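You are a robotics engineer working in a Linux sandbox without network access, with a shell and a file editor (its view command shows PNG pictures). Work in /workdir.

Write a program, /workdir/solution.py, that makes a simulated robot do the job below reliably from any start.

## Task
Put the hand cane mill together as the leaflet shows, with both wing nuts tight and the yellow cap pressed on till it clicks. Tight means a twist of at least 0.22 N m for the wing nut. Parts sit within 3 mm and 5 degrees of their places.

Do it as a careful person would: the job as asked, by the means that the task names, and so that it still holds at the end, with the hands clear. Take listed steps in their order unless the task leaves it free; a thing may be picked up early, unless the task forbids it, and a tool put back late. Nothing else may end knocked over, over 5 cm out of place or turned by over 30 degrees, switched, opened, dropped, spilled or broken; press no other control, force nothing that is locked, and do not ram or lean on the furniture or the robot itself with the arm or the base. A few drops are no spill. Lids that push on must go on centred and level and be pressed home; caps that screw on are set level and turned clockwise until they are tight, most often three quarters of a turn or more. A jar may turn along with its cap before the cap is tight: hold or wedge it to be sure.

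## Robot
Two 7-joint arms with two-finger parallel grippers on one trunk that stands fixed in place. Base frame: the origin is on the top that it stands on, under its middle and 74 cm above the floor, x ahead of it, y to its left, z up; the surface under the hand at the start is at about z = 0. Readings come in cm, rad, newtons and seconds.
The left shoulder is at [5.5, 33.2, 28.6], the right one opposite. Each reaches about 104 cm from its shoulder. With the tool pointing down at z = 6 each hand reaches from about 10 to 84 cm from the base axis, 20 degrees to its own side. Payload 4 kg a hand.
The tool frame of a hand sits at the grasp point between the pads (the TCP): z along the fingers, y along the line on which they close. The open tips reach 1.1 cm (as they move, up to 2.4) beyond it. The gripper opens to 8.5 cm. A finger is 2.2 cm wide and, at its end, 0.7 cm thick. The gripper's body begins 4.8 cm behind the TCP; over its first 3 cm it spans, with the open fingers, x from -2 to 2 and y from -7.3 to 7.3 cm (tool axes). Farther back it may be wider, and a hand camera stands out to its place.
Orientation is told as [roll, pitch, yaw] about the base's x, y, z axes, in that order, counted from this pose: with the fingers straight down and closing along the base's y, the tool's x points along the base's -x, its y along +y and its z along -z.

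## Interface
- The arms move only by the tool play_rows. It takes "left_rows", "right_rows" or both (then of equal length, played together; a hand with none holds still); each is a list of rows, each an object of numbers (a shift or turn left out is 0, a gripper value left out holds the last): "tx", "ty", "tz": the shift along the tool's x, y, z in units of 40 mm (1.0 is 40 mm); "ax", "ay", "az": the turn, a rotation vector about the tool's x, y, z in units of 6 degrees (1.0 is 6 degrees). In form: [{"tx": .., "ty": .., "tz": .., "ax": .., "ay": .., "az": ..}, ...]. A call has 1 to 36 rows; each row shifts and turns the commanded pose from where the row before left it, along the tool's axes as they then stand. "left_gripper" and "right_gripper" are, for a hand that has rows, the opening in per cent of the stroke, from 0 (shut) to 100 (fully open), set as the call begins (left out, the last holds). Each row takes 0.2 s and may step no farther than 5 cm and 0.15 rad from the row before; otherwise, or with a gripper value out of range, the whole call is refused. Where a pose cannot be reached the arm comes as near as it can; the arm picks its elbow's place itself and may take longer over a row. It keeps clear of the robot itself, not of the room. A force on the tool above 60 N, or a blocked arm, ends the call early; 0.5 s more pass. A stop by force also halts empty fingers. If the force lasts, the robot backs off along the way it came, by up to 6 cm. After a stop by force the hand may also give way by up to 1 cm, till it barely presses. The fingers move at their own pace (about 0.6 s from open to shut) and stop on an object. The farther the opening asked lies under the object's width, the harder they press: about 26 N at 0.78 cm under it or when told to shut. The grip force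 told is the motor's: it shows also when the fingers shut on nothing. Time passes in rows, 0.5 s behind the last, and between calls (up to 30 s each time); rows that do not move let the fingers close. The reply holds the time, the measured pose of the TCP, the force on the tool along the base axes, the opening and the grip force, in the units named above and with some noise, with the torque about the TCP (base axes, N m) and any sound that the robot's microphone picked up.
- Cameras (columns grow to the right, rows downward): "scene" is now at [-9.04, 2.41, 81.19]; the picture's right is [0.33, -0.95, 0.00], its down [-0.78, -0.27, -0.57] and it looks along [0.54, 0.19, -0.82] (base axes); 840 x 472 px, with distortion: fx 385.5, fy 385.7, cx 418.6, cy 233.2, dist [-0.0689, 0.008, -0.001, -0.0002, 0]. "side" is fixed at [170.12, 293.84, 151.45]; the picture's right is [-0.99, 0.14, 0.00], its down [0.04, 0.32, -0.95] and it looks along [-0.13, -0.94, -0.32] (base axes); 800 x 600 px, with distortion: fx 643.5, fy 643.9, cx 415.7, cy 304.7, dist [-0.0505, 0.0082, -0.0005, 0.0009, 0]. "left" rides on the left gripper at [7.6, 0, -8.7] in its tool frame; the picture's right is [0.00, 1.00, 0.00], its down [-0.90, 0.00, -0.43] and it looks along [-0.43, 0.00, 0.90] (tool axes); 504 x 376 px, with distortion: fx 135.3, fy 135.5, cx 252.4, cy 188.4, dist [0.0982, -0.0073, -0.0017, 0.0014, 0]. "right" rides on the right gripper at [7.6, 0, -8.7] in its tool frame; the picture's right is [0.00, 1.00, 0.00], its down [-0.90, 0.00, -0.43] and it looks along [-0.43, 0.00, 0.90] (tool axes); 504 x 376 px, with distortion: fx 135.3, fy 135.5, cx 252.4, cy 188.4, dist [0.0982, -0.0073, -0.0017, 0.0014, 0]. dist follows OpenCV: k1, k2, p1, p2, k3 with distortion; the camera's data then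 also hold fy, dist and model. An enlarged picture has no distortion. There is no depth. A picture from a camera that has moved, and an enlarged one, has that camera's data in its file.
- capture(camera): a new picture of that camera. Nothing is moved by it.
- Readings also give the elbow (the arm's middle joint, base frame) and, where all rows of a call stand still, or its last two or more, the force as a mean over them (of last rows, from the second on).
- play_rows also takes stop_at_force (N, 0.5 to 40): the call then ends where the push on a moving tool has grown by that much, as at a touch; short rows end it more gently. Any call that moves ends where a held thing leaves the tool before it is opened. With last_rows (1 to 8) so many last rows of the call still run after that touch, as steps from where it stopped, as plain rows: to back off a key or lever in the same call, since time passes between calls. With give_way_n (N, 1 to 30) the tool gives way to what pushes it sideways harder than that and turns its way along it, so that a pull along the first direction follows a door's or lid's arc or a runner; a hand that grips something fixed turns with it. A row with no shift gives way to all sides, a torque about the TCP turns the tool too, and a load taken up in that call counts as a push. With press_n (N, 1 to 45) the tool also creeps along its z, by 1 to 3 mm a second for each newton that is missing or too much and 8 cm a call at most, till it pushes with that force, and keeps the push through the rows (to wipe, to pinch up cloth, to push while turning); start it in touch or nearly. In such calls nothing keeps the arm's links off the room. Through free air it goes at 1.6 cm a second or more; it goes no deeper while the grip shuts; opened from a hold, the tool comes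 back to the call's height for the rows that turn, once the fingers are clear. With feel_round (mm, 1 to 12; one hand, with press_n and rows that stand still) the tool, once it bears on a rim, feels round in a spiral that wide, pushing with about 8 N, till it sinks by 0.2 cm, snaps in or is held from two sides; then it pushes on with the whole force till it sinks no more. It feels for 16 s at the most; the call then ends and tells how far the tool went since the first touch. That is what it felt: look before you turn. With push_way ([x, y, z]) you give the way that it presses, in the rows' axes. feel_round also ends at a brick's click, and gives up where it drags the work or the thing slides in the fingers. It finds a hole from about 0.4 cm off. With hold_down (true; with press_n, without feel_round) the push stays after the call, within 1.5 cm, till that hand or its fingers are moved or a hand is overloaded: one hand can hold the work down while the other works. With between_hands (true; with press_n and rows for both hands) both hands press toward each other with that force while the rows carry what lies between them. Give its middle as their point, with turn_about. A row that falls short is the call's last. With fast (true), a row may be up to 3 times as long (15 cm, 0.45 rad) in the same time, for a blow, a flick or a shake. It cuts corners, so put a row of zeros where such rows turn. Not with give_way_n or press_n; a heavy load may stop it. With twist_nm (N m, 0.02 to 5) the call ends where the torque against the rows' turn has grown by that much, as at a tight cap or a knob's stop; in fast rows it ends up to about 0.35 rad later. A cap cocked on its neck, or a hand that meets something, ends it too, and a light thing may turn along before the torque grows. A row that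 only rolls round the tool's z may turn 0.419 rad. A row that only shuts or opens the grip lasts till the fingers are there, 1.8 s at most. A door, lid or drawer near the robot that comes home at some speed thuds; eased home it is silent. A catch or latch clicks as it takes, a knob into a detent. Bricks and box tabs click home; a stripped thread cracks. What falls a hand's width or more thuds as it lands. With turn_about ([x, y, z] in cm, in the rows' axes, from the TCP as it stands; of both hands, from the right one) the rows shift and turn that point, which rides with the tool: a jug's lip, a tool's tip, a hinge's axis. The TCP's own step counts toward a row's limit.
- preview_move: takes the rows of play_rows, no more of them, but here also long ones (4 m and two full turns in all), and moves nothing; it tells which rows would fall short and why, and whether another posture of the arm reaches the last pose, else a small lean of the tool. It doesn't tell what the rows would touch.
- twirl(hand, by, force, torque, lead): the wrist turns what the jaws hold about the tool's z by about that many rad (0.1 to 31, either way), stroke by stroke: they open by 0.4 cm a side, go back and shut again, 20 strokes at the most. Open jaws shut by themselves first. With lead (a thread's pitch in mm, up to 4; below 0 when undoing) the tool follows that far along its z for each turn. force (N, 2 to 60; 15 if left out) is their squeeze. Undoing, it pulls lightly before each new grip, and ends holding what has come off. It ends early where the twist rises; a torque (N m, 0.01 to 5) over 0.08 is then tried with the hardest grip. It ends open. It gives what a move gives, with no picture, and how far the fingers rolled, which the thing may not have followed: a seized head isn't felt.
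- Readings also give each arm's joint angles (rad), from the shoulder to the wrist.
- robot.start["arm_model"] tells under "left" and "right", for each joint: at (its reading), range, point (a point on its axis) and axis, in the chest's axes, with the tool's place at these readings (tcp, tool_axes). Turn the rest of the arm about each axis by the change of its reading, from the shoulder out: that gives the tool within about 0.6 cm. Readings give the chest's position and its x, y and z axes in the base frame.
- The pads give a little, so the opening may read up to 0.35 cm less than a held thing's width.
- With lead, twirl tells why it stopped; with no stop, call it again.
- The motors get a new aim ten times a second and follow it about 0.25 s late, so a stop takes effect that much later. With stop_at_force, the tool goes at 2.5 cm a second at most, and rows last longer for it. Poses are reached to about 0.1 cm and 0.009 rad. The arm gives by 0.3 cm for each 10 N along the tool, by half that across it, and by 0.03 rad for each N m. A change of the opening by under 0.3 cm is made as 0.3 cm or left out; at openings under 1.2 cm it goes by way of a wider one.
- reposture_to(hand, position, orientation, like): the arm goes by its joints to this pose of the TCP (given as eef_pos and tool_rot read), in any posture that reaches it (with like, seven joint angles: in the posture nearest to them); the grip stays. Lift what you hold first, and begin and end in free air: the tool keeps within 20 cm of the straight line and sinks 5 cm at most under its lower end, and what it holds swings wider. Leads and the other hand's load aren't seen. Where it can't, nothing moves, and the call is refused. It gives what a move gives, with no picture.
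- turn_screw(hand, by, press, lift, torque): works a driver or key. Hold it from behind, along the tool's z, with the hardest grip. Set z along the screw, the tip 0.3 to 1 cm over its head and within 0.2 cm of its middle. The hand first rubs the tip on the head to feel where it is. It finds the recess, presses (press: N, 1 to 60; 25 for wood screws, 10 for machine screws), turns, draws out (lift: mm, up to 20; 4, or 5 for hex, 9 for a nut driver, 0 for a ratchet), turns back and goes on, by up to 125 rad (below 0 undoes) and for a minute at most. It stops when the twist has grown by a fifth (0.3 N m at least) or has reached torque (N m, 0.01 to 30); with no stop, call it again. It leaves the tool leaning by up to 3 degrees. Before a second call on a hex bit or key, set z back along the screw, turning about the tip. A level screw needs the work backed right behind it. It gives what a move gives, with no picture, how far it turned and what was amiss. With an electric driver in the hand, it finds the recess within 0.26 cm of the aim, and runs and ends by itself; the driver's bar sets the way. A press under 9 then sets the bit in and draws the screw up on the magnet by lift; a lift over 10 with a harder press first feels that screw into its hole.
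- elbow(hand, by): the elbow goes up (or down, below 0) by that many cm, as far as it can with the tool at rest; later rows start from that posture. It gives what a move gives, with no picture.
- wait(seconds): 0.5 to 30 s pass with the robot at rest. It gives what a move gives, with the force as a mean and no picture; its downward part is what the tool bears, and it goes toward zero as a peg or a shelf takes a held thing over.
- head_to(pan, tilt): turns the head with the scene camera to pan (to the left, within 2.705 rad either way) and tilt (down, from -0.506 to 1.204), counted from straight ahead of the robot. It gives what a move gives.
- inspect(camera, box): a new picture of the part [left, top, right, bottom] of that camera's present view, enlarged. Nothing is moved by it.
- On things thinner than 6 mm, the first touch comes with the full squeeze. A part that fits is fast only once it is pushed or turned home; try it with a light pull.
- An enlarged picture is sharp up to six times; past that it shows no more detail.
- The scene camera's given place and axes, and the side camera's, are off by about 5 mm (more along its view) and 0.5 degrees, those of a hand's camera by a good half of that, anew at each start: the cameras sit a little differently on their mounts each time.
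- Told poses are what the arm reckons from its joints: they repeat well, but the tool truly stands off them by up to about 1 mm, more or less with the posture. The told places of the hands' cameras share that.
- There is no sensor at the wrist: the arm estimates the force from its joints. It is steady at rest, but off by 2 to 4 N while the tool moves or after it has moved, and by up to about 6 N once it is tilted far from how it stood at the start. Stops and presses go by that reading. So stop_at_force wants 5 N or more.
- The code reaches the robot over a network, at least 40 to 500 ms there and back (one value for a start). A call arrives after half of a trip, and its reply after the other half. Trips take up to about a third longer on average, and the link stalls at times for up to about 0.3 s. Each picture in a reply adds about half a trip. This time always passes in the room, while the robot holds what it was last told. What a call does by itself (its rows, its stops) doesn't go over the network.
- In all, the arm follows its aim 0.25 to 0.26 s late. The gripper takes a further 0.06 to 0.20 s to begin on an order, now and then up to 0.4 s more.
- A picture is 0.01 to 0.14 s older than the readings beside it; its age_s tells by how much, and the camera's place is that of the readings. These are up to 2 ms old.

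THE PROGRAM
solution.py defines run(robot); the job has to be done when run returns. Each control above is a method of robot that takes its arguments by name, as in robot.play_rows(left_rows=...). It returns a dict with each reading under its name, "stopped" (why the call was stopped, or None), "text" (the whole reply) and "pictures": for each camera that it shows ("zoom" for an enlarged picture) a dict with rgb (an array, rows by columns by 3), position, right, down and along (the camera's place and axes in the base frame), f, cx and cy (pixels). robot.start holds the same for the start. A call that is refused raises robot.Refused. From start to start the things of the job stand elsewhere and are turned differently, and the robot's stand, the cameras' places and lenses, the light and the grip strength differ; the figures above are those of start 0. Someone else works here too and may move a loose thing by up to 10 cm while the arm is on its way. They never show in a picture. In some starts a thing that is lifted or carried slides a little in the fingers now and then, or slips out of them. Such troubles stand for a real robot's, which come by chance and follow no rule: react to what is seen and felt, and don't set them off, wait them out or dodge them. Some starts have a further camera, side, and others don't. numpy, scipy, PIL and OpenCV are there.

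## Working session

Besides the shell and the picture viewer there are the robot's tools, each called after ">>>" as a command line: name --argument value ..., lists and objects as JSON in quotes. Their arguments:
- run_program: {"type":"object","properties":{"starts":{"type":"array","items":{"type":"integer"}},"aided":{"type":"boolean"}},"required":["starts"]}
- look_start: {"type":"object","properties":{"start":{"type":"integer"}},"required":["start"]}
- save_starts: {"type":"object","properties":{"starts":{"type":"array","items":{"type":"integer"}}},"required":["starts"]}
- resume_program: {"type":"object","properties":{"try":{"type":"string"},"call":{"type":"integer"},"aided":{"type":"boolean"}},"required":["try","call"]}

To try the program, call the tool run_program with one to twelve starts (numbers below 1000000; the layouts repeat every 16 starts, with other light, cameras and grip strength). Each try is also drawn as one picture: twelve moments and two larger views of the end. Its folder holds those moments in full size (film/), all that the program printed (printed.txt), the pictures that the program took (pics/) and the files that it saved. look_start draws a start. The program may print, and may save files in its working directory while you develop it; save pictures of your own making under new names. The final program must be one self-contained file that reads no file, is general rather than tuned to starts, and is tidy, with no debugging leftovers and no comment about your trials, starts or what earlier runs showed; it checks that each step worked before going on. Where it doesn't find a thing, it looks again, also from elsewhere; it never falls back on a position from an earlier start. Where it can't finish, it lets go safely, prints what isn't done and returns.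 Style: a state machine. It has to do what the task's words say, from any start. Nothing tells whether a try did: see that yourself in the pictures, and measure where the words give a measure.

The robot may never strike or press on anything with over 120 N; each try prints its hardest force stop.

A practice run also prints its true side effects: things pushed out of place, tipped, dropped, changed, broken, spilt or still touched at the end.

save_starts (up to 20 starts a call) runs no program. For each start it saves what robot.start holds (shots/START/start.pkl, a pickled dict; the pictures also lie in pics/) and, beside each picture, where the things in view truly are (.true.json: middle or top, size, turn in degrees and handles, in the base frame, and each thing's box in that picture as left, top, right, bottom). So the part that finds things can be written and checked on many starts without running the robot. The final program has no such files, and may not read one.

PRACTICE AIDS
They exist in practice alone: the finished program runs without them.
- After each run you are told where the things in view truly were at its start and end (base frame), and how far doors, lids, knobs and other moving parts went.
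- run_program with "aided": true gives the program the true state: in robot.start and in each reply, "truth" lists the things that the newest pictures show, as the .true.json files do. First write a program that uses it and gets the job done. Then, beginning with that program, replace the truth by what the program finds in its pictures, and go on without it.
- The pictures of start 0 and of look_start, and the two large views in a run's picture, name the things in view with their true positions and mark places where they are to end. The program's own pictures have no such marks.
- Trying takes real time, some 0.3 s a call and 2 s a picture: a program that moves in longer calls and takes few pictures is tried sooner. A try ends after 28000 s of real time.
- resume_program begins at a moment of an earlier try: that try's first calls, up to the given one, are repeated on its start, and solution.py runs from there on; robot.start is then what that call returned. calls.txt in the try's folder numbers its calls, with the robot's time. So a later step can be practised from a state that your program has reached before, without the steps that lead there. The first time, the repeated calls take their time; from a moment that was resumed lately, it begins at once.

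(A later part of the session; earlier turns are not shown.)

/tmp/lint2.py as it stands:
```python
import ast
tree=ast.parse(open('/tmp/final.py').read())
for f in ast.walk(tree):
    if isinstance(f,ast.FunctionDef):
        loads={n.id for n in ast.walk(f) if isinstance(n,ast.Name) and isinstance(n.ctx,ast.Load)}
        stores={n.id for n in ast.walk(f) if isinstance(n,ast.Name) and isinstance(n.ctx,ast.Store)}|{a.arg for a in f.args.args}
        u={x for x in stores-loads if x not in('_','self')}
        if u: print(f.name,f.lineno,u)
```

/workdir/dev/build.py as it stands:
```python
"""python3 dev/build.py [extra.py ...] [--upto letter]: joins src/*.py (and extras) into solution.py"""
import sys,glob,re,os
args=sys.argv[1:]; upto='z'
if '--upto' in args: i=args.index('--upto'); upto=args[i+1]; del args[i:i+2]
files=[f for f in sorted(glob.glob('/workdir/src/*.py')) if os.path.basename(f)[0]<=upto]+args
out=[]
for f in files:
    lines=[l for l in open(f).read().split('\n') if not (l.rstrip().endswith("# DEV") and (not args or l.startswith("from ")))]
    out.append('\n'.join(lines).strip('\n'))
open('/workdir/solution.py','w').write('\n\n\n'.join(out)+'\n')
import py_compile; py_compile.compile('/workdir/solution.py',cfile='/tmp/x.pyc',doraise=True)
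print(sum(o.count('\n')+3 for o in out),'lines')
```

```bash
cd /workdir && ls && diff -r /tmp/src_081 src | head -200
```

```text
dev
pics
runs
shots
solution.py
src
start0
diff -r /tmp/src_081/h_plan.py src/h_plan.py
11c11,12
< NUDGES = np.vstack([ring(length, 0, 12) for length in (3.0, 5.5, 9.0)])
---
> NUDGES = np.vstack([ring(length, 0, 12) for length in (1.6, 3.0, 5.5, 9.0)])
> ELBOW_ROOM, CLEARING = 8.0, 100.0  # the room that is cleared round a part which can't be taken, and the cost of that
171a173,180
> 
> 
> def crowd_round(world, thing):
>     """The room that is wanted round the thing, as a flat body, and the loose things in it, the nearest first."""
>     room = Shape().hull(around(thing.corners * (1, 1, 0), ELBOW_ROOM) * (1, 1, 0.05), False)
>     cloud = apply(thing.pose, thing.kind.cloud)[:, None, :2]
>     gaps = {other: np.linalg.norm(cloud - other.corners[:, :2], axis=2).min() for other in world.loose if other is not thing}
>     return (room, np.eye(4)), sorted((other for other in gaps if gaps[other] < 0.7 * ELBOW_ROOM), key=gaps.get)
diff -r /tmp/src_081/l_job.py src/l_job.py
67a68,81
>     def last_turn(self, thing):
>         """The place in the order of the last seat that the thing could take."""
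>         return max(k for k, seat in enumerate(self.todo) if seat.kind is thing.kind)
> 
>     def step_for(self, thing, seat, coming=()):
>         """The cost, leg and part of a step that brings the thing on: its own, or else one that clears a neighbour away."""
>         cost, leg = plan(self.world, thing, seat, coming)
>         room, neighbours = crowd_round(self.world, thing) if np.isinf(cost) else (None, ())
>         for other in neighbours:
>             clearing, away = plan(self.world, other, self.todo[self.last_turn(other)], [room])
>             if np.isfinite(clearing):
>                 return CLEARING + clearing, away, other
>         return cost, leg, thing
> 
69,70c83,84
<         """The cost, leg and part of the next step: for a part that is stuck over the next seat, else for
<         one that later parts would hem in, else for the best one for that seat."""
---
>         """The next step: for a part that is stuck over the next seat, else for one that later parts would
>         hem in, else for the best one for that seat."""
75c89
<             last = max(k for k, seat in enumerate(todo) if seat.kind is thing.kind)
---
>             last = self.last_turn(thing)
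78,79c92,93
<                 cost, leg = plan(world, thing, self.seat) if thing in fitting else plan(world, thing, todo[last], coming)
<                 if np.isfinite(cost):
---
>                 step = self.step_for(thing, self.seat) if thing in fitting else self.step_for(thing, todo[last], coming)
>                 if np.isfinite(step[0]):
81,83c95,97
<                     return cost, leg, thing
<         plans = [(*plan(world, thing, self.seat), thing) for thing in stuck or fitting]
<         return min(plans, key=lambda option: option[0], default=(np.inf, None, None))
---
>                     return step
>         steps = [self.step_for(thing, self.seat) for thing in stuck or fitting]
>         return min(steps, key=lambda step: step[0], default=(np.inf, None, None))
```

```bash
cd /workdir && python3 dev/build.py && cp solution.py /tmp/final.py; python3 /tmp/lint2.py; python3 /tmp/lint.py | grep -v "unused local"; wc solution.py; cp solution.py dev/final_082.py; rm -rf /tmp/src_082; cp -r src /tmp/src_082; cat src/l_job.py
```

```text
2216 lines
undefined set()
unused globals {'run'}
unread attrs set()
triple blanks []
  2214  14453 117158 solution.py
from k_skills import *  # DEV


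# ----------------------------------------------------------------------------------------------
# The job as a state machine. Each state does one step and gives the state that follows.
# ----------------------------------------------------------------------------------------------
PATIENCE = 32  # steps that may go wrong or be added for one seat
BUMP_WEIGHT = 11  # how many of them a bump counts for
EARLY_MOVES = 10  # how often parts may be taken before their turn


class Job:
    def __init__(self, robot):
        self.rig = Fitter(robot)
        self.world = self.rig.world
        self.thing = self.leg = self.goal = self.setback = None
        self.near = None  # where a missing part was last known
        self.tools = []  # the tool's poses for the present leg
        self.upset = False  # whether seated parts have left their places and are still to be found
        self.tries = self.early = 0
        self.faults = Setback, robot.Refused, ValueError  # the last is raised where a picture holds nothing to fit

    @property
    def todo(self):
        return [seat for seat in SEATS if seat not in self.world.seated]

    @property
    def seat(self):
        return self.todo[0]

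    def run(self, state):
        while state:
            try:
                state = state()
            except self.faults as setback:
                print(f"Setback: {setback}")
                self.setback, self.tries = setback, self.tries + (BUMP_WEIGHT if isinstance(setback, Bumped) else 1)
                state = self.recover if self.tries <= PATIENCE else self.give_up

    def survey(self):
        self.rig.survey()
        self.near = self.world.base.middle
        self.world.note_top()
        return self.seek

    def look_nearby(self):
        """Looks for what is missing where it was last known, and at the seat that it was bound for."""
        self.rig.seek([self.near], [0.0])
        if self.todo and self.seat.kind in self.world.missing():
            thing = Thing(self.seat.kind, self.seat.poses(self.world)[0])
            if self.rig.find_over(thing, thing.pose, self.seat.gates[0]) > PLAIN:
                self.world.loose.append(thing)

    def seek(self):
        self.look_nearby()
        return self.search if self.world.missing() else self.choose

    def search(self):
        """Looks over the whole table, from above and then from the side. A mill that is upset in an unknown way is left alone."""
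        tiles = sorted(apply(self.world.base.pose, TILES), key=lambda tile: np.linalg.norm(tile - self.near))
        self.rig.seek([self.near], [0.55])
        self.rig.seek(tiles, [0.0, 0.55])
        if self.upset and self.world.missing():
            print("Parts have left their places on the mill and are not to be found.")
            return self.give_up
        return self.choose

    def last_turn(self, thing):
        """The place in the order of the last seat that the thing could take."""
        return max(k for k, seat in enumerate(self.todo) if seat.kind is thing.kind)

    def step_for(self, thing, seat, coming=()):
        """The cost, leg and part of a step that brings the thing on: its own, or else one that clears a neighbour away."""
        cost, leg = plan(self.world, thing, seat, coming)
        room, neighbours = crowd_round(self.world, thing) if np.isinf(cost) else (None, ())
        for other in neighbours:
            clearing, away = plan(self.world, other, self.todo[self.last_turn(other)], [room])
            if np.isfinite(clearing):
                return CLEARING + clearing, away, other
        return cost, leg, thing

    def best_step(self):
        """The next step: for a part that is stuck over the next seat, else for one that later parts would
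        hem in, else for the best one for that seat."""
        world, todo = self.world, self.todo
        fitting = [thing for thing in world.loose if thing.kind is self.seat.kind]
        stuck = [thing for thing in fitting if np.linalg.norm((thing.pose - self.seat.poses(world)[0])[:2, 3]) < 1.5]
        for thing in world.loose if self.early < EARLY_MOVES and not stuck else ():
            last = self.last_turn(thing)
            coming = [(seat.kind.shape, seat.poses(world)[0]) for seat in todo[:last]]
            if hemmed_in(world, thing, coming):
                step = self.step_for(thing, self.seat) if thing in fitting else self.step_for(thing, todo[last], coming)
                if np.isfinite(step[0]):
                    self.early += 1
                    return step
        steps = [self.step_for(thing, self.seat) for thing in stuck or fitting]
        return min(steps, key=lambda step: step[0], default=(np.inf, None, None))

    def choose(self):
        if not self.todo:
            return self.finish
        self.upset = False
        save_job(self)  # DEV
        cost, self.leg, self.thing = self.best_step()
        log(self.rig, "CHOOSE", None, None, len(self.world.seated), self.seat.kind.name, float(cost), self.leg and (self.thing.kind.name, fmt(self.thing.middle), self.leg.arm.side, self.leg.dragged, round(math.degrees(math.acos(min(1, -(self.thing.pose @ self.leg.grasp)[2, 2])))), self.thing.rest, self.leg.rest), self.rig.link.readings["clock"])  # DEV
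        if np.isfinite(cost):
            return self.pick
        self.tries += PATIENCE // 4
        if self.thing is None:
            self.world.loose = [thing for thing in self.world.loose if thing.kind.colour != self.seat.kind.colour]
            raise Setback(f"no {self.seat.kind.name} is to be seen")
        raise Lost(self.thing, self.thing.middle, "cannot be taken as it seems to lie")

    def pick(self):
        self.tools = [self.thing.pose @ self.leg.grasp]
        self.rig.approach(self.thing, self.leg)
        self.rig.take(self.thing, self.leg)
        self.tools = [self.leg.end @ self.leg.grasp]
        return self.place if self.leg.rest is None else self.restand

    def restand(self):
        self.tries += 1
        self.rig.set_down()
        return self.choose if self.tries <= PATIENCE else self.give_up

    def place(self):
        self.rig.link.sounds.clear()
        self.goal = self.rig.insert(self.seat)
        return {NUT: self.tighten, CRANK: self.square_up}.get(self.seat.kind, self.release)

    def square_up(self):
        self.rig.square_up(self.goal)
        return self.release

    def tighten(self):
        self.rig.screw_down(self.goal)
        return self.release

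    def release(self):
        self.rig.let_go()
        return self.press if self.seat.kind is CAP else self.confirm

    def press(self):
        if not self.rig.clicked():
            self.rig.press_home(self.leg.arm, self.thing)
        return self.confirm

    def confirm(self):
        """Counts the part as seated if it shows at its place. A wing nut has been felt to be tight."""
        thing, kind = self.thing, self.seat.kind
        goal = self.goal @ turn(z=rotvec(inverse(self.goal) @ thing.pose)[2])
        support = self.rig.find_over(thing, goal, 2.0, [self.leg.arm.look(around(thing.corners, 1.5))])
        if kind is not NUT and support < SHOWS + 0.08:
            raise Lost(thing, thing.middle, "is not at its place")
        if kind is not NUT and thing.pose[2, 3] > goal[2, 3] + 0.45:
            raise Setback(f"the {kind.name} sits too high")
        if kind is CAP and not self.rig.clicked():
            raise Setback("the cap has not clicked")
        thing.pose = self.leg.end @ turn(z=rotvec(inverse(self.leg.end) @ thing.pose)[2])
        self.world.loose.remove(thing)
        self.world.seated[self.seat] = thing
        self.world.shunned, self.tries = [], 0
        return self.review if self.todo and self.seat.kind is PLATE else self.choose

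    def review(self):
        """Makes sure that the parts which stand free on the base are still there."""
        self.look_nearby()
        while self.rig.review(self.world.unsecured(), apply(self.world.base.pose, 8 * UP)):
            self.near, self.upset = self.world.base.middle, True
        return self.seek

    def recover(self):
        """Frees the hand, and forgets the place of a part that has gone astray."""
        rig, carry = self.rig, self.rig.carry
        if self.world.top is None:
            return self.survey
        if not isinstance(self.setback, Changed) or self.tries > PATIENCE // 4:
            self.world.shunned += self.tools
        self.tools = []
        if carry:
            carry.arm.grip(0)  # lets the fingers shut, if the part has only just left them
        if carry and carry.empty:
            rig.carry = None
            self.setback = Lost(carry.thing, carry.pose[:3, 3], "has slipped out")
        elif carry and self.seat.kind is NUT and self.leg.rest is None and rig.holds_fast():
            self.goal = shift(*(carry.pose - self.leg.end)[:2, 3]) @ self.leg.end
            return self.tighten
        elif carry:
            self.put_aside()
        if isinstance(self.setback, Lost):
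            self.world.forget(self.setback.thing)
            self.near = self.setback.near
        where = self.leg.arm.pose[:3, 3] if self.leg else self.near
        if not isinstance(self.setback, (Lost, Changed)):
            rig.review([thing for thing in self.world.loose if np.linalg.norm((thing.middle - where)[:2]) < 18], where * (1, 1, 0))
        return self.review if np.linalg.norm((self.world.base.middle - where)[:2]) < 25 else self.seek

    def put_aside(self):
        """Sets the held thing down as it now sits in the fingers or, where the arm can't, as it was taken."""
        carry = self.rig.carry
        leg = plan_aside(self.world, carry, carry.grasp) or plan_aside(self.world, carry, self.leg.grasp)
        if leg is None:
            raise Setback("there is no place to set the part down")
        log(self.rig, "ASIDE", None, None, leg.grasp is carry.grasp, delta(self.leg.grasp, carry.grasp), leg.end[:3, 3], leg.rest)  # DEV
        carry.leg, carry.grasp, self.tools = leg, leg.grasp, [leg.end @ leg.grasp]
        self.rig.set_down()

    def give_up(self):
        for step in (self.put_aside, self.rig.let_go):
            with contextlib.suppress(*self.faults):
                if self.rig.carry:
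                    step()
        return self.finish

    def finish(self):
        for arm in self.rig.arms:
            with contextlib.suppress(*self.faults):
                if not arm.parked:
                    self.rig.park(arm)
        left = [seat.kind.name for seat in self.todo]
        print("Not fitted: " + ", ".join(left) if left else "The mill is put together.")


def run(robot):
    job = Job(robot)
    job.run(job.survey)
```

```bash
cd /workdir && cat src/h_plan.py
```

```text
from g_world import *  # DEV


# ----------------------------------------------------------------------------------------------
# Choosing the arm and the hold, and where a part has to be set down to be taken anew
# ----------------------------------------------------------------------------------------------
REGRIP, RAKING = 4.0, 6.0  # the cost of setting a part down on the way, and of dragging it by its top
DETOUR = 0.006  # the cost of each cm by which a way gets longer
SHAKY = ((LONG, 0), (SHORT, 0), (NUT, 2))  # rests in which nothing is set down on the table
STRADDLE = 2.4  # the opening that the ways are checked with at least, since the fingers may close round a stud
NUDGES = np.vstack([ring(length, 0, 12) for length in (1.6, 3.0, 5.5, 9.0)])
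ELBOW_ROOM, CLEARING = 8.0, 100.0  # the room that is cleared round a part which can't be taken, and the cost of that


class Leg:
    """One carry or drag. grasp: the tool's pose in the thing's frame. end: the thing's pose at the end,
    and rest its way of lying there, or None at its seat."""

    def __init__(self, arm, hold, grasp, end, rest, dragged=False):
        self.arm, self.hold, self.grasp, self.end, self.rest, self.dragged = arm, hold, grasp, end, rest, dragged


def reach_costs(arm, poses, rise):
    """How hard it is for the arm to come down to each pose from so much higher."""
    margin = np.minimum(arm.postures(poses)[1], arm.postures(shift(z=rise) @ poses)[1])
    return np.where(margin > 0, 2.5 * np.maximum(0, 1 - margin / 0.4) ** 2, np.inf)


def tool_costs(world, relief, tools, hold, rise=7.0, upright=0.5):
    """For each arm, the cost of the hold at each of the tool's poses. upright weighs the tool's lean."""
    costs = np.full((len(world.arms), *tools.shape[:-2]), np.inf)
    usable = (np.abs(tools[..., 2, 1]) < hold.roll) & (tools[..., 2, 2] < -math.cos(hold.lean))
    costs[:, usable] = [reach_costs(arm, tools[usable], rise) for arm in world.arms]
    usable &= np.isfinite(costs).any(0)
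    if usable.any():
        tools = tools[usable]
        lean = np.arccos(np.clip(-tools[:, 2, 2], -1, 1))
        failed = sum(np.abs((tools - tool) * (3, 3, 3, 1)).max((1, 2)) < 1.0 for tool in world.shunned)
        crowding = relief.crowding(tools, max(hold.width, STRADDLE * hold.fits), hold.opening)
        costs[:, usable] += hold.cost + crowding + upright * lean ** 2 + 3.0 * failed
    return costs


def hold_costs(world, relief, kind, poses, sweep=(0.0,), **options):
    """The cost of each hold on the thing at each pose, by pose, arm, hold and turn that leaves it alike.
    The hand has to be able to turn it there through the angles of sweep."""
    placed = np.array([(np.array(poses) @ turn(z=angle))[:, None] @ kind.alike for angle in sweep])
    costs = np.array([tool_costs(world, relief, placed @ hold.pose, hold, **options).max(1) for hold in kind.holds])
    return costs.transpose(2, 1, 0, 3)


def stands(world, relief, thing, nudges=()):
    """The (pose, rest) pairs in which the thing can be set down: at a free spot, nudged, or in the rack."""
    kind = thing.kind
    rests = [rest for rest in range(len(kind.rests)) if (kind, rest) not in SHAKY]
    stops = [(shift(*nudge) @ thing.pose, thing.rest) for nudge in nudges if thing.rest or thing.rest == 0 and kind not in ROLLERS]
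    stops += [(shift(*spot) @ pose, rest) for spot in relief.free_spots(world.top) for rest in rests for pose in kind.turns(rest, PI / 4)]
    clear = relief.gaps([pose for pose, _ in stops], kind.cloud)[2] > -0.1 if stops else []
    stops = [(pose, rest) for (pose, rest), free in zip(stops, clear) if free and not world.overhang(apply(pose, kind.cloud[::10]))]
    if kind in ROLLERS and world.rack:
        others = [other.middle for other in world.loose if other is not thing]
        holes = [world.rack.pose @ shift(x=x, z=RACK_TOP - STUB) for x in RACK_HOLES]
        stops += [(hole, 0) for hole in holes if all(np.linalg.norm((other - hole[:3, 3])[:2]) > 6 for other in others)]
    return stops


def pinches(thing):
    """Holds that do for moving the thing as it lies. The less squarely and fully the pads meet it, the worse they are."""
    cloud, found = apply(thing.pose, thing.kind.fine_cloud), []
    for yaw in heading(lengthwise(cloud)) + np.arange(12) * PI / 12:
        local = apply(turn(z=-yaw), cloud)
        for x in np.arange(local[:, 0].min() + 0.5, local[:, 0].max() - 0.4, 0.3 + 0.06 * thing.kind.radius):
            wide = local[np.abs(local[:, 0] - x) < 1.2]
            band = wide[(np.abs(wide[:, 0] - x) < 0.85) & (wide[:, 2] > 0.33)]
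            if len(band) < 10:
                continue
            low, high = wide[:, 1].min(), wide[:, 1].max()
            one, other = band[band[:, 1] < band[:, 1].min() + 0.08], band[band[:, 1] > band[:, 1].max() - 0.08]
            skew = np.linalg.norm(np.maximum(0, np.maximum(one.min(0) - other.max(0), other.min(0) - one.max(0)))[::2]) / (high - low)
            cost = 4 * skew + 3 * (high - low - np.ptp(band[:, 1])) + 0.05 * abs(x - local[:, 0].mean())
            if high - low < 6.5 and cost < 2.5:
                point = x, (low + high) / 2, max(0.11, min(one[:, 2].max(), other[:, 2].max()) - 1.0)
                for hold in holds(math.ceil((high - low) * 5) / 5, point, ANY_TILT[:6], (0, 180), cost=cost):
                    found.append(Hold(inverse(thing.pose) @ turn(z=yaw) @ hold.pose, hold.width, hold.cost, roll=0.35, fits=False))
    itself = Relief([thing.body])
    return [hold for hold in found if itself.gaps([thing.pose @ hold.pose], np.vstack(hand_points(hold.opening + 0.6)))[0, 0] > 0.1]


def rakes(thing):
    """Holds with shut fingers that only bear on the thing's top, to drag it where no finger fits beside it."""
    cloud = apply(thing.pose, thing.kind.fine_cloud)
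    top = cloud[cloud[:, 2] > cloud[:, 2].max() - 0.15].mean(0)
    return [Hold(inverse(thing.pose) @ hold.pose, 0.0, RAKING + 2 * np.linalg.norm(aside), fits=False)
            for aside in (np.zeros(3), *ring(0.7, 0, 6)) for hold in holds(0.0, top + aside, (0, 40, -40), range(0, 360, 30))]


def plan_pinch(world, now, then, thing, stops, remaining):
    """The cost and leg of the best way to one of the stops with a pinch: a drag, or a carry if the thing hangs
    in balance. From each stop the rest of the way costs remaining. now, then: the reliefs at both ends."""
    ends = np.array([pose for pose, _ in stops])
    ways = np.linspace(thing.pose, ends, 7, axis=1)
    unturned = np.abs(ends - thing.pose)[:, :3, :3].max((1, 2)) < 1e-6
    drags = np.flatnonzero(unturned & (np.linalg.norm(ends - thing.pose, axis=(1, 2)) < 10))
    buried = [(now.clearances(ways[end], thing.kind.cloud)[0] < -0.1).sum(1) for end in drags]
    drags = [end for end, counts in zip(drags, buried) if counts.max() <= counts[0]]
    found = [(tool_costs(world, now, thing.pose[None] @ hold.pose, hold), hold) for hold in pinches(thing) + rakes(thing)]
    found.sort(key=lambda pinch: pinch[0].min())
    weight, best = apply(thing.pose, thing.kind.cloud.mean(0)), (np.inf, None)
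    for taking, hold in found[:150]:
        tool, costs = thing.pose @ hold.pose, np.full((2, len(world.arms), len(stops)), np.inf)
        if taking.min() + remaining.min() >= best[0]:
            break
        if hold.width and np.linalg.norm((apply(tool, (0, 0, 1.2)) - weight)[:2]) < 2.2:
            costs[0] = 1.0 + 2 * hold.cost + taking + tool_costs(world, then, ends @ hold.pose, hold)
        if drags:
            across = np.abs(unit((ends[drags] - thing.pose)[:, :3, 3]) @ np.cross(UP, tool[:3, 1]))
            costs[1][:, drags] = tool_costs(world, now, ways[drags] @ hold.pose, hold).max(2) + across
        costs += remaining
        dragged, arm, end = np.unravel_index(costs.argmin(), costs.shape)
        if costs.min() < best[0]:
            best = costs.min(), Leg(world.arms[arm], hold, hold.pose, *stops[end], bool(dragged))
    return best


def plan(world, thing, seat, coming=()):
    """The cost of bringing the thing to the seat, and the first leg. With coming, the bodies that
    are to be fitted before it, that leg only makes it ready."""
    kind, now, then = thing.kind, world.relief(thing), Relief([*world.bodies(thing), *coming])
    taking = hold_costs(world, now, kind, [thing.pose])[0]
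    ends = [(pose, None) for pose in seat.poses(world)]
    leaving = hold_costs(world, then, kind, [pose for pose, _ in ends], seat.sweep, rise=seat.rise, upright=seat.upright)
    leaving[:, :, [not hold.fits for hold in kind.holds]] = np.inf
    totals = taking.min(2) + leaving.min(3) + (np.inf if coming else 0)
    if totals.min() > REGRIP and (stops := stands(world, then, thing, NUDGES)):
        places = np.array([pose for pose, _ in stops])
        lengths = sum(np.linalg.norm((places - pose)[:, :2, 3], axis=1) for pose in (thing.pose, ends[0][0]))
        standing = hold_costs(world, then, kind, places) + DETOUR * (lengths - lengths.min())[:, None, None, None]
        onward = leaving.min((0, 3))
        for _ in range(3):
            remaining = REGRIP + (standing.min(3) + onward).min((1, 2))
            onward = np.minimum(onward, (standing.min(3) + remaining[:, None, None]).min(0))
        ends, leaving = ends + stops, np.concatenate([leaving, standing + remaining[:, None, None, None]])
        totals = np.concatenate([totals, taking.min(2) + leaving[-len(stops):].min(3)])
        if taking.min() > REGRIP or np.isinf(totals.min()):
            cost, leg = plan_pinch(world, now, then, thing, stops, remaining)
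            if cost < totals.min():
                return cost, leg
    end, arm, hold = np.unravel_index(totals.argmin(), totals.shape)
    taken, left = kind.alike[taking[arm, hold].argmin()], kind.alike[leaving[end, arm, hold].argmin()]
    pose, rest = ends[end]
    return totals.min(), Leg(world.arms[arm], kind.holds[hold], taken @ kind.holds[hold].pose, pose @ left @ inverse(taken), rest)


def plan_aside(world, carry, grasp):
    """The best leg that sets the held thing down again if it is held with that grasp, or None."""
    thing, leg = carry.thing, carry.leg
    kind, relief = thing.kind, world.relief(thing)
    stops = stands(world, relief, thing)
    if leg.dragged or not stops:
        return None
    ends = np.array([pose for pose, _ in stops])[:, None] @ kind.alike
    costs = tool_costs(world, relief, ends @ grasp, leg.hold)[world.arms.index(leg.arm)]
    costs += 2 * DETOUR * np.linalg.norm((ends - carry.pose)[..., :2, 3], axis=-1)
    stop, left = np.unravel_index(costs.argmin(), costs.shape)
    return Leg(leg.arm, leg.hold, grasp, ends[stop, left], stops[stop][1]) if np.isfinite(costs.min()) else None


def hemmed_in(world, thing, coming):
    """Whether the thing will be hard to take once the coming bodies stand on the mill, and was not before."""
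    fixed = [*world.robot, *(other.body for other in world.things if other not in world.loose)]
    now, then = (hold_costs(world, Relief(bodies), thing.kind, [thing.pose]).min() for bodies in (fixed, [*fixed, *coming]))
    return then >= now + 2.0


def crowd_round(world, thing):
    """The room that is wanted round the thing, as a flat body, and the loose things in it, the nearest first."""
    room = Shape().hull(around(thing.corners * (1, 1, 0), ELBOW_ROOM) * (1, 1, 0.05), False)
    cloud = apply(thing.pose, thing.kind.cloud)[:, None, :2]
    gaps = {other: np.linalg.norm(cloud - other.corners[:, :2], axis=2).min() for other in world.loose if other is not thing}
    return (room, np.eye(4)), sorted((other for other in gaps if gaps[other] < 0.7 * ELBOW_ROOM), key=gaps.get)
```

>>> run_program --starts '[160,149,150,151,152,153]'

```text
start 160: the program ran to its end; ended at 1549 s after 682 calls; force stops 0; side effects: none; picture: runs/082_start160/film.png
truly, at the start (base frame, cm): flanged bush middle [50.0, 9.6, 1.3], turned 90.0 degrees; flanged bush middle [52.0, 2.1, 1.3], turned -7.0 degrees; flanged bush middle [61.3, -17.1, 1.3], turned 77.0 degrees; flanged bush middle [59.4, 11.9, 1.3], turned 27.0 degrees; flanged bush middle [56.0, -8.6, 1.3], turned 155.0 degrees; flanged bush middle [54.8, -12.9, 1.3], turned -75.0 degrees; short-shaft roller middle [28.8, 17.4, 7.7], turned -63.0 degrees; gear middle [59.6, 39.8, 1.2], turned 71.0 degrees; long-shaft roller middle [20.5, 19.5, 9.4], turned 99.0 degrees; gear middle [29.5, 37.2, 1.2], turned 6.0 degrees; short-shaft roller middle [43.8, -14.6, 2.6], turned -98.0 degrees; gear middle [35.5, 59.5, 1.2], turned 158.0 degrees; bearing plate middle [51.4, 31.7, 0.7], turned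 94.0 degrees; crank middle [53.2, 69.4, 3.9], turned 132.0 degrees; cane guide middle [50.1, 60.0, 4.5], turned 171.0 degrees; wing nut middle [41.2, 44.0, 0.7], turned -136.0 degrees
truly, at the end (base frame, cm): flanged bush middle [40.0, 19.5, 15.6], turned 80.0 degrees; flanged bush middle [40.0, 25.0, 4.6], turned 26.0 degrees; flanged bush middle [40.0, 30.5, 4.6], turned -67.0 degrees; flanged bush middle [40.0, 19.5, 4.6], turned -163.0 degrees; flanged bush middle [40.1, 25.1, 15.5], turned -156.0 degrees; flanged bush middle [40.1, 30.5, 15.5], turned 52.0 degrees; short-shaft roller middle [40.0, 19.5, 11.5], turned 75.0 degrees; gear middle [40.1, 25.0, 18.0], turned 99.0 degrees; long-shaft roller middle [40.1, 25.0, 13.2], turned 91.0 degrees; gear middle [40.0, 30.6, 18.0], turned -6.0 degrees; short-shaft roller middle [40.0, 30.5, 11.5], turned -1.0 degrees; gear middle [40.0, 19.5, 18.0], turned 6.0 degrees; bearing plate middle [40.0, 25.1, 14.9], turned 90.0 degrees; crank middle [39.9, 30.7, 22.9], turned 91.0 degrees; cane guide middle [44.5, 22.3, 7.7], turned -90.0 degrees; wing nut middle [40.0, 37.5, 16.8], turned 86.0 degrees
Setback: the wing nut lies another way
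Setback: the bush is not where it was
The mill is put together.

start 149: the program ran to its end; ended at 1675 s after 670 calls; force stops 0; side effects: none; picture: runs/082_start149/film.png
truly, at the start (base frame, cm): flanged bush middle [61.4, -5.0, 1.3], turned 93.0 degrees; flanged bush middle [31.0, 21.1, 1.3], turned -146.0 degrees; flanged bush middle [62.8, 28.7, 1.3], turned -120.0 degrees; flanged bush middle [48.5, 5.2, 1.3], turned -77.0 degrees; flanged bush middle [50.4, 22.5, 1.3], turned 51.0 degrees; flanged bush middle [57.7, 5.4, 1.3], turned -141.0 degrees; short-shaft roller middle [45.5, -29.6, 2.6], turned 7.0 degrees; gear middle [43.7, 45.3, 1.2], turned 43.0 degrees; long-shaft roller middle [25.2, 7.4, 9.4], turned 86.0 degrees; gear middle [31.8, 34.8, 1.2], turned -89.0 degrees; short-shaft roller middle [54.5, -10.1, 7.7], turned -21.0 degrees; gear middle [53.9, 74.1, 1.2], turned -67.0 degrees; bearing plate middle [56.5, 25.0, 0.7], turned 90.0 degrees; crank middle [36.8, 65.0, 3.9], turned 111.0 degrees; cane guide middle [47.2, 56.0, 4.5], turned -154.0 degrees; wing nut middle [32.9, 76.9, 0.7], turned -106.0 degrees
truly, at the end (base frame, cm): flanged bush middle [40.1, 19.4, 4.6], turned 71.0 degrees; flanged bush middle [40.0, 30.6, 15.6], turned -69.0 degrees; flanged bush middle [40.0, 25.1, 15.6], turned 21.0 degrees; flanged bush middle [40.0, 24.9, 4.6], turned -41.0 degrees; flanged bush middle [40.1, 19.4, 15.6], turned 22.0 degrees; flanged bush middle [40.0, 30.6, 4.6], turned -52.0 degrees; short-shaft roller middle [40.0, 30.6, 11.5], turned 179.0 degrees; gear middle [40.2, 19.4, 18.0], turned -115.0 degrees; long-shaft roller middle [40.0, 25.1, 13.2], turned -149.0 degrees; gear middle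 [40.0, 30.6, 18.0], turned 174.0 degrees; short-shaft roller middle [40.1, 19.4, 11.5], turned 12.0 degrees; gear middle [40.1, 25.1, 18.0], turned 95.0 degrees; bearing plate middle [40.0, 25.0, 14.9], turned -90.0 degrees; crank middle [40.0, 30.9, 22.8], turned 91.0 degrees; cane guide middle [44.5, 22.3, 7.7], turned -90.0 degrees; wing nut middle [40.0, 37.5, 16.8], turned -116.0 degrees
The mill is put together.

start 150: the program ran to its end; ended at 877 s after 346 calls; force stops 0; side effects: none; picture: runs/082_start150/film.png
truly, at the start (base frame, cm): flanged bush middle [26.7, 2.0, 1.3], turned -22.0 degrees; flanged bush middle [10.1, 14.0, 1.3], turned -170.0 degrees; flanged bush middle [31.7, -7.2, 1.3], turned -145.0 degrees; flanged bush middle [31.5, -15.6, 1.3], turned 44.0 degrees; flanged bush middle [40.1, -4.6, 1.3], turned -161.0 degrees; flanged bush middle [25.2, -11.1, 1.3], turned -140.0 degrees; short-shaft roller middle [5.9, -19.9, 7.7], turned -90.0 degrees; gear middle [27.6, 44.9, 1.2], turned -73.0 degrees; long-shaft roller middle [34.4, 3.3, 9.4], turned -119.0 degrees; gear middle [41.1, 52.2, 1.2], turned -157.0 degrees; short-shaft roller middle [22.1, -26.2, 7.7], turned -106.0 degrees; gear middle [16.0, 48.9, 1.2], turned -100.0 degrees; bearing plate middle [33.8, 23.0, 0.7], turned 91.0 degrees; crank middle [9.7, 57.2, 3.9], turned 180.0 degrees; cane guide middle [17.1, 75.9, 4.5], turned 58.0 degrees; wing nut middle [30.6, 79.4, 0.7], turned 5.0 degrees
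truly, at the end (base frame, cm): 
Setback: the right arm was stopped in row 8 (right hand): the held thing left the tool; the commanded pose is now the measured one
Setback: the left arm has no clear way
Setback: the left arm has no clear way
Setback: the left arm has no clear way
Setback: the left arm has no clear way
Setback: the left arm has no clear way
Setback: the left arm did not get there
Setback: the left arm did not get there
Setback: the left arm did not get there
Setback: the left arm has no clear way
Setback: the left arm has no clear way
Setback: the left arm has no clear way
Setback: the left arm has no clear way
Setback: the left arm has no clear way
Setback: the left arm has no clear way
Setback: the left arm has no clear way
Setback: the left arm has no clear way
Setback: the left arm has no clear way
Setback: the left arm has no clear way
Setback: the left arm has no clear way
Setback: the left arm has no clear way
Setback: the left arm has no clear way
Setback: the left arm has no clear way
Setback: the left arm has no clear way
Setback: the left arm has no clear way
Setback: the left arm has no clear way
Setback: the left arm has no clear way
Setback: the left arm has no clear way
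Setback: the left arm has no clear way
Setback: the left arm has no clear way
Setback: the left arm has no clear way
Setback: the left arm has no clear way
Not fitted: bush, wing nut, wing nut, gear, gear, gear, crank, cap

start 151: the program ran to its end; ended at 1402 s after 598 calls; force stops 0; side effects: none; picture: runs/082_start151/film.png
truly, at the start (base frame, cm): flanged bush middle [39.8, 5.1, 1.3], turned 81.0 degrees; flanged bush middle [39.1, -2.1, 1.3], turned -174.0 degrees; flanged bush middle [50.9, -10.4, 1.3], turned -167.0 degrees; flanged bush middle [18.2, 11.8, 1.3], turned -176.0 degrees; flanged bush middle [45.4, 14.0, 1.3], turned -89.0 degrees; flanged bush middle [8.2, 8.7, 1.3], turned -26.0 degrees; short-shaft roller middle [47.9, 5.2, 7.7], turned -144.0 degrees; gear middle [20.6, 26.4, 1.2], turned -95.0 degrees; long-shaft roller middle [41.1, -8.8, 9.4], turned 83.0 degrees; gear middle [40.2, 55.9, 1.2], turned 179.0 degrees; short-shaft roller middle [35.4, -20.3, 7.7], turned -88.0 degrees; gear middle [26.9, 43.9, 1.2], turned -58.0 degrees; bearing plate middle [45.8, 34.8, 0.7], turned 68.0 degrees; crank middle [44.8, 72.9, 3.9], turned 72.0 degrees; cane guide middle [29.3, 69.1, 4.5], turned -78.0 degrees; wing nut middle [33.5, 79.3, 0.7], turned 24.0 degrees
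truly, at the end (base frame, cm): flanged bush middle [30.0, 25.2, 15.6], turned -23.0 degrees; flanged bush middle [30.0, 30.5, 4.6], turned -21.0 degrees; flanged bush middle [30.0, 25.0, 4.6], turned -177.0 degrees; flanged bush middle [30.0, 19.5, 15.6], turned -177.0 degrees; flanged bush middle [30.0, 19.5, 4.6], turned 152.0 degrees; flanged bush middle [30.0, 30.5, 15.6], turned 30.0 degrees; short-shaft roller middle [30.0, 19.5, 11.5], turned -46.0 degrees; gear middle [30.0, 25.3, 18.0], turned -83.0 degrees; long-shaft roller middle [30.0, 25.2, 13.2], turned 153.0 degrees; gear middle [30.0, 19.5, 18.0], turned 126.0 degrees; short-shaft roller middle [30.0, 30.5, 11.5], turned -22.0 degrees; gear middle [30.0, 30.5, 18.0], turned -30.0 degrees; bearing plate middle [30.0, 25.1, 14.9], turned -90.0 degrees; crank middle [29.6, 31.0, 22.8], turned 93.0 degrees; cane guide middle [34.5, 22.2, 7.7], turned 90.0 degrees; wing nut middle [30.0, 12.5, 16.8], turned -118.0 degrees
The mill is put together.

start 152: the program ran to its end; ended at 1596 s after 657 calls; force stops 0; side effects: none; picture: runs/082_start152/film.png
truly, at the start (base frame, cm): flanged bush middle [44.2, 8.4, 1.3], turned 131.0 degrees; flanged bush middle [57.0, 6.7, 1.3], turned -16.0 degrees; flanged bush middle [44.0, -18.4, 1.3], turned -79.0 degrees; flanged bush middle [19.7, 21.2, 1.3], turned -118.0 degrees; flanged bush middle [57.4, -26.0, 1.3], turned -153.0 degrees; flanged bush middle [34.1, -30.0, 1.3], turned 95.0 degrees; short-shaft roller middle [30.5, 13.1, 2.6], turned 6.0 degrees; gear middle [45.9, 59.8, 1.2], turned 82.0 degrees; long-shaft roller middle [28.1, 26.0, 9.4], turned -109.0 degrees; gear middle [15.6, 34.4, 1.2], turned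 -93.0 degrees; short-shaft roller middle [50.7, -7.9, 7.7], turned 138.0 degrees; gear middle [37.0, 62.0, 1.2], turned 42.0 degrees; bearing plate middle [54.4, 25.0, 0.7], turned 92.0 degrees; crank middle [60.7, 70.3, 3.9], turned -104.0 degrees; cane guide middle [34.9, 53.9, 4.5], turned 98.0 degrees; wing nut middle [57.1, 43.3, 0.7], turned -28.0 degrees
truly, at the end (base frame, cm): flanged bush middle [40.0, 30.6, 15.6], turned -48.0 degrees; flanged bush middle [40.0, 24.9, 4.6], turned 18.0 degrees; flanged bush middle [40.0, 19.5, 4.6], turned 162.0 degrees; flanged bush middle [40.0, 25.0, 15.6], turned 115.0 degrees; flanged bush middle [40.0, 30.6, 4.6], turned -24.0 degrees; short-shaft roller middle [40.0, 30.6, 11.5], turned -69.0 degrees; gear middle [40.1, 19.5, 18.0], turned -114.0 degrees; long-shaft roller middle [40.0, 25.0, 13.2], turned 30.0 degrees; gear middle [40.0, 30.6, 18.0], turned 42.0 degrees; short-shaft roller middle [40.0, 19.5, 11.5], turned -119.0 degrees; gear middle [40.0, 25.1, 18.0], turned -143.0 degrees; bearing plate middle [40.1, 25.0, 14.9], turned -90.0 degrees; crank middle [40.0, 30.8, 22.8], turned 90.0 degrees; cane guide middle [44.5, 22.2, 7.7], turned 90.0 degrees; wing nut middle [40.0, 37.5, 16.8], turned -88.0 degrees; wing nut middle [40.0, 12.5, 16.9], turned -110.0 degrees
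The mill is put together.

start 153: the program ran to its end; ended at 1470 s after 661 calls; force stops 0; side effects: none; picture: runs/082_start153/film.png
truly, at the start (base frame, cm): flanged bush middle [62.5, 34.2, 1.3], turned -30.0 degrees; flanged bush middle [49.8, -14.3, 1.3], turned 102.0 degrees; flanged bush middle [21.2, 20.1, 1.3], turned -139.0 degrees; flanged bush middle [61.6, 17.8, 1.3], turned 126.0 degrees; flanged bush middle [54.0, -8.5, 1.3], turned -154.0 degrees; flanged bush middle [18.4, -21.6, 1.3], turned -158.0 degrees; short-shaft roller middle [50.1, 3.8, 2.6], turned 93.0 degrees; gear middle [29.1, 24.9, 1.2], turned 165.0 degrees; long-shaft roller middle [24.3, 8.6, 9.4], turned 34.0 degrees; gear middle [59.2, 44.2, 1.2], turned -12.0 degrees; short-shaft roller middle [42.6, -3.7, 7.7], turned -89.0 degrees; gear middle [29.8, 74.6, 1.2], turned -78.0 degrees; bearing plate middle [53.3, 21.5, 0.7], turned -84.0 degrees; crank middle [28.6, 47.6, 3.9], turned -71.0 degrees; cane guide middle [41.6, 56.3, 4.5], turned 60.0 degrees; wing nut middle [43.4, 75.9, 0.7], turned 99.0 degrees
truly, at the end (base frame, cm): flanged bush middle [40.0, 25.0, 15.6], turned 1.0 degrees; flanged bush middle [40.0, 30.6, 4.6], turned -159.0 degrees; flanged bush middle [40.0, 19.5, 4.6], turned -128.0 degrees; flanged bush middle [40.0, 25.0, 4.6], turned -107.0 degrees; flanged bush middle [39.9, 30.6, 15.6], turned -160.0 degrees; short-shaft roller middle [39.9, 30.6, 11.5], turned -179.0 degrees; gear middle [39.9, 30.6, 18.0], turned -6.0 degrees; long-shaft roller middle [40.0, 25.0, 13.2], turned 150.0 degrees; gear middle [40.0, 25.0, 18.0], turned 159.0 degrees; short-shaft roller middle [40.0, 19.5, 11.5], turned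 2.0 degrees; gear middle [40.0, 19.5, 18.0], turned -174.0 degrees; bearing plate middle [39.9, 25.0, 14.9], turned -90.0 degrees; crank middle [40.1, 30.6, 22.9], turned 90.0 degrees; cane guide middle [44.5, 22.3, 7.7], turned 90.0 degrees; wing nut middle [40.0, 37.5, 16.8], turned 56.0 degrees; wing nut middle [40.0, 12.5, 16.9], turned -110.0 degrees
Setback: the bush is not where it was
Setback: the left arm was stopped in row 20 (left hand): the held thing left the tool; the commanded pose is now the measured one
Setback: the left arm was stopped in row 12 (left hand): the held thing left the tool; the commanded pose is now the measured one
The mill is put together.
```

```bash
cd /workdir && ls runs/082_start150 && cat runs/082_start150/printed.txt | uniq -c && tail -60 runs/082_start150/calls.txt | cut -c1-260
```

```text
calls.txt
film
film.png
pics
printed.txt
solution.py
      1 Setback: the right arm was stopped in row 8 (right hand): the held thing left the tool; the commanded pose is now the measured one
      5 Setback: the left arm has no clear way
      3 Setback: the left arm did not get there
     23 Setback: the left arm has no clear way
      1 Not fitted: bush, wing nut, wing nut, gear, gear, gear, crank, cap
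287 723.3 s play_rows
288 724.4 s play_rows
289 727.0 s play_rows
290 728.9 s play_rows
291 730.6 s play_rows
292 730.9 s inspect
293 739.5 s play_rows
294 741.0 s play_rows
295 744.2 s play_rows
296 745.7 s play_rows
297 746.0 s inspect
298 750.7 s play_rows
299 752.2 s play_rows
300 752.6 s inspect
301 768.1 s play_rows
302 782.2 s play_rows
303 782.5 s inspect
304 786.9 s play_rows
305 788.3 s play_rows
306 791.8 s play_rows
307 793.1 s play_rows
308 794.7 s play_rows
309 795.1 s inspect
310 798.9 s play_rows
311 801.8 s play_rows
312 802.1 s inspect
313 805.2 s play_rows
314 806.5 s play_rows
315 808.9 s play_rows
316 809.3 s inspect
317 813.0 s play_rows
318 814.2 s play_rows
319 822.5 s play_rows
320 824.4 s reposture_to
321 826.1 s play_rows
322 827.2 s play_rows
323 828.7 s play_rows
324 829.8 s play_rows
325 831.1 s play_rows
326 832.4 s reposture_to
327 834.2 s play_rows
328 835.3 s play_rows
329 836.4 s play_rows
330 837.9 s play_rows
331 839.0 s play_rows
332 840.5 s play_rows
333 842.3 s reposture_to
334 843.8 s play_rows
335 844.9 s play_rows
336 845.9 s play_rows
337 849.4 s play_rows
338 854.4 s elbow
339 867.1 s play_rows
340 867.4 s inspect
341 869.9 s play_rows
342 870.9 s play_rows
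343 872.6 s play_rows
344 874.2 s play_rows
345 875.9 s play_rows
346 876.3 s inspect
```

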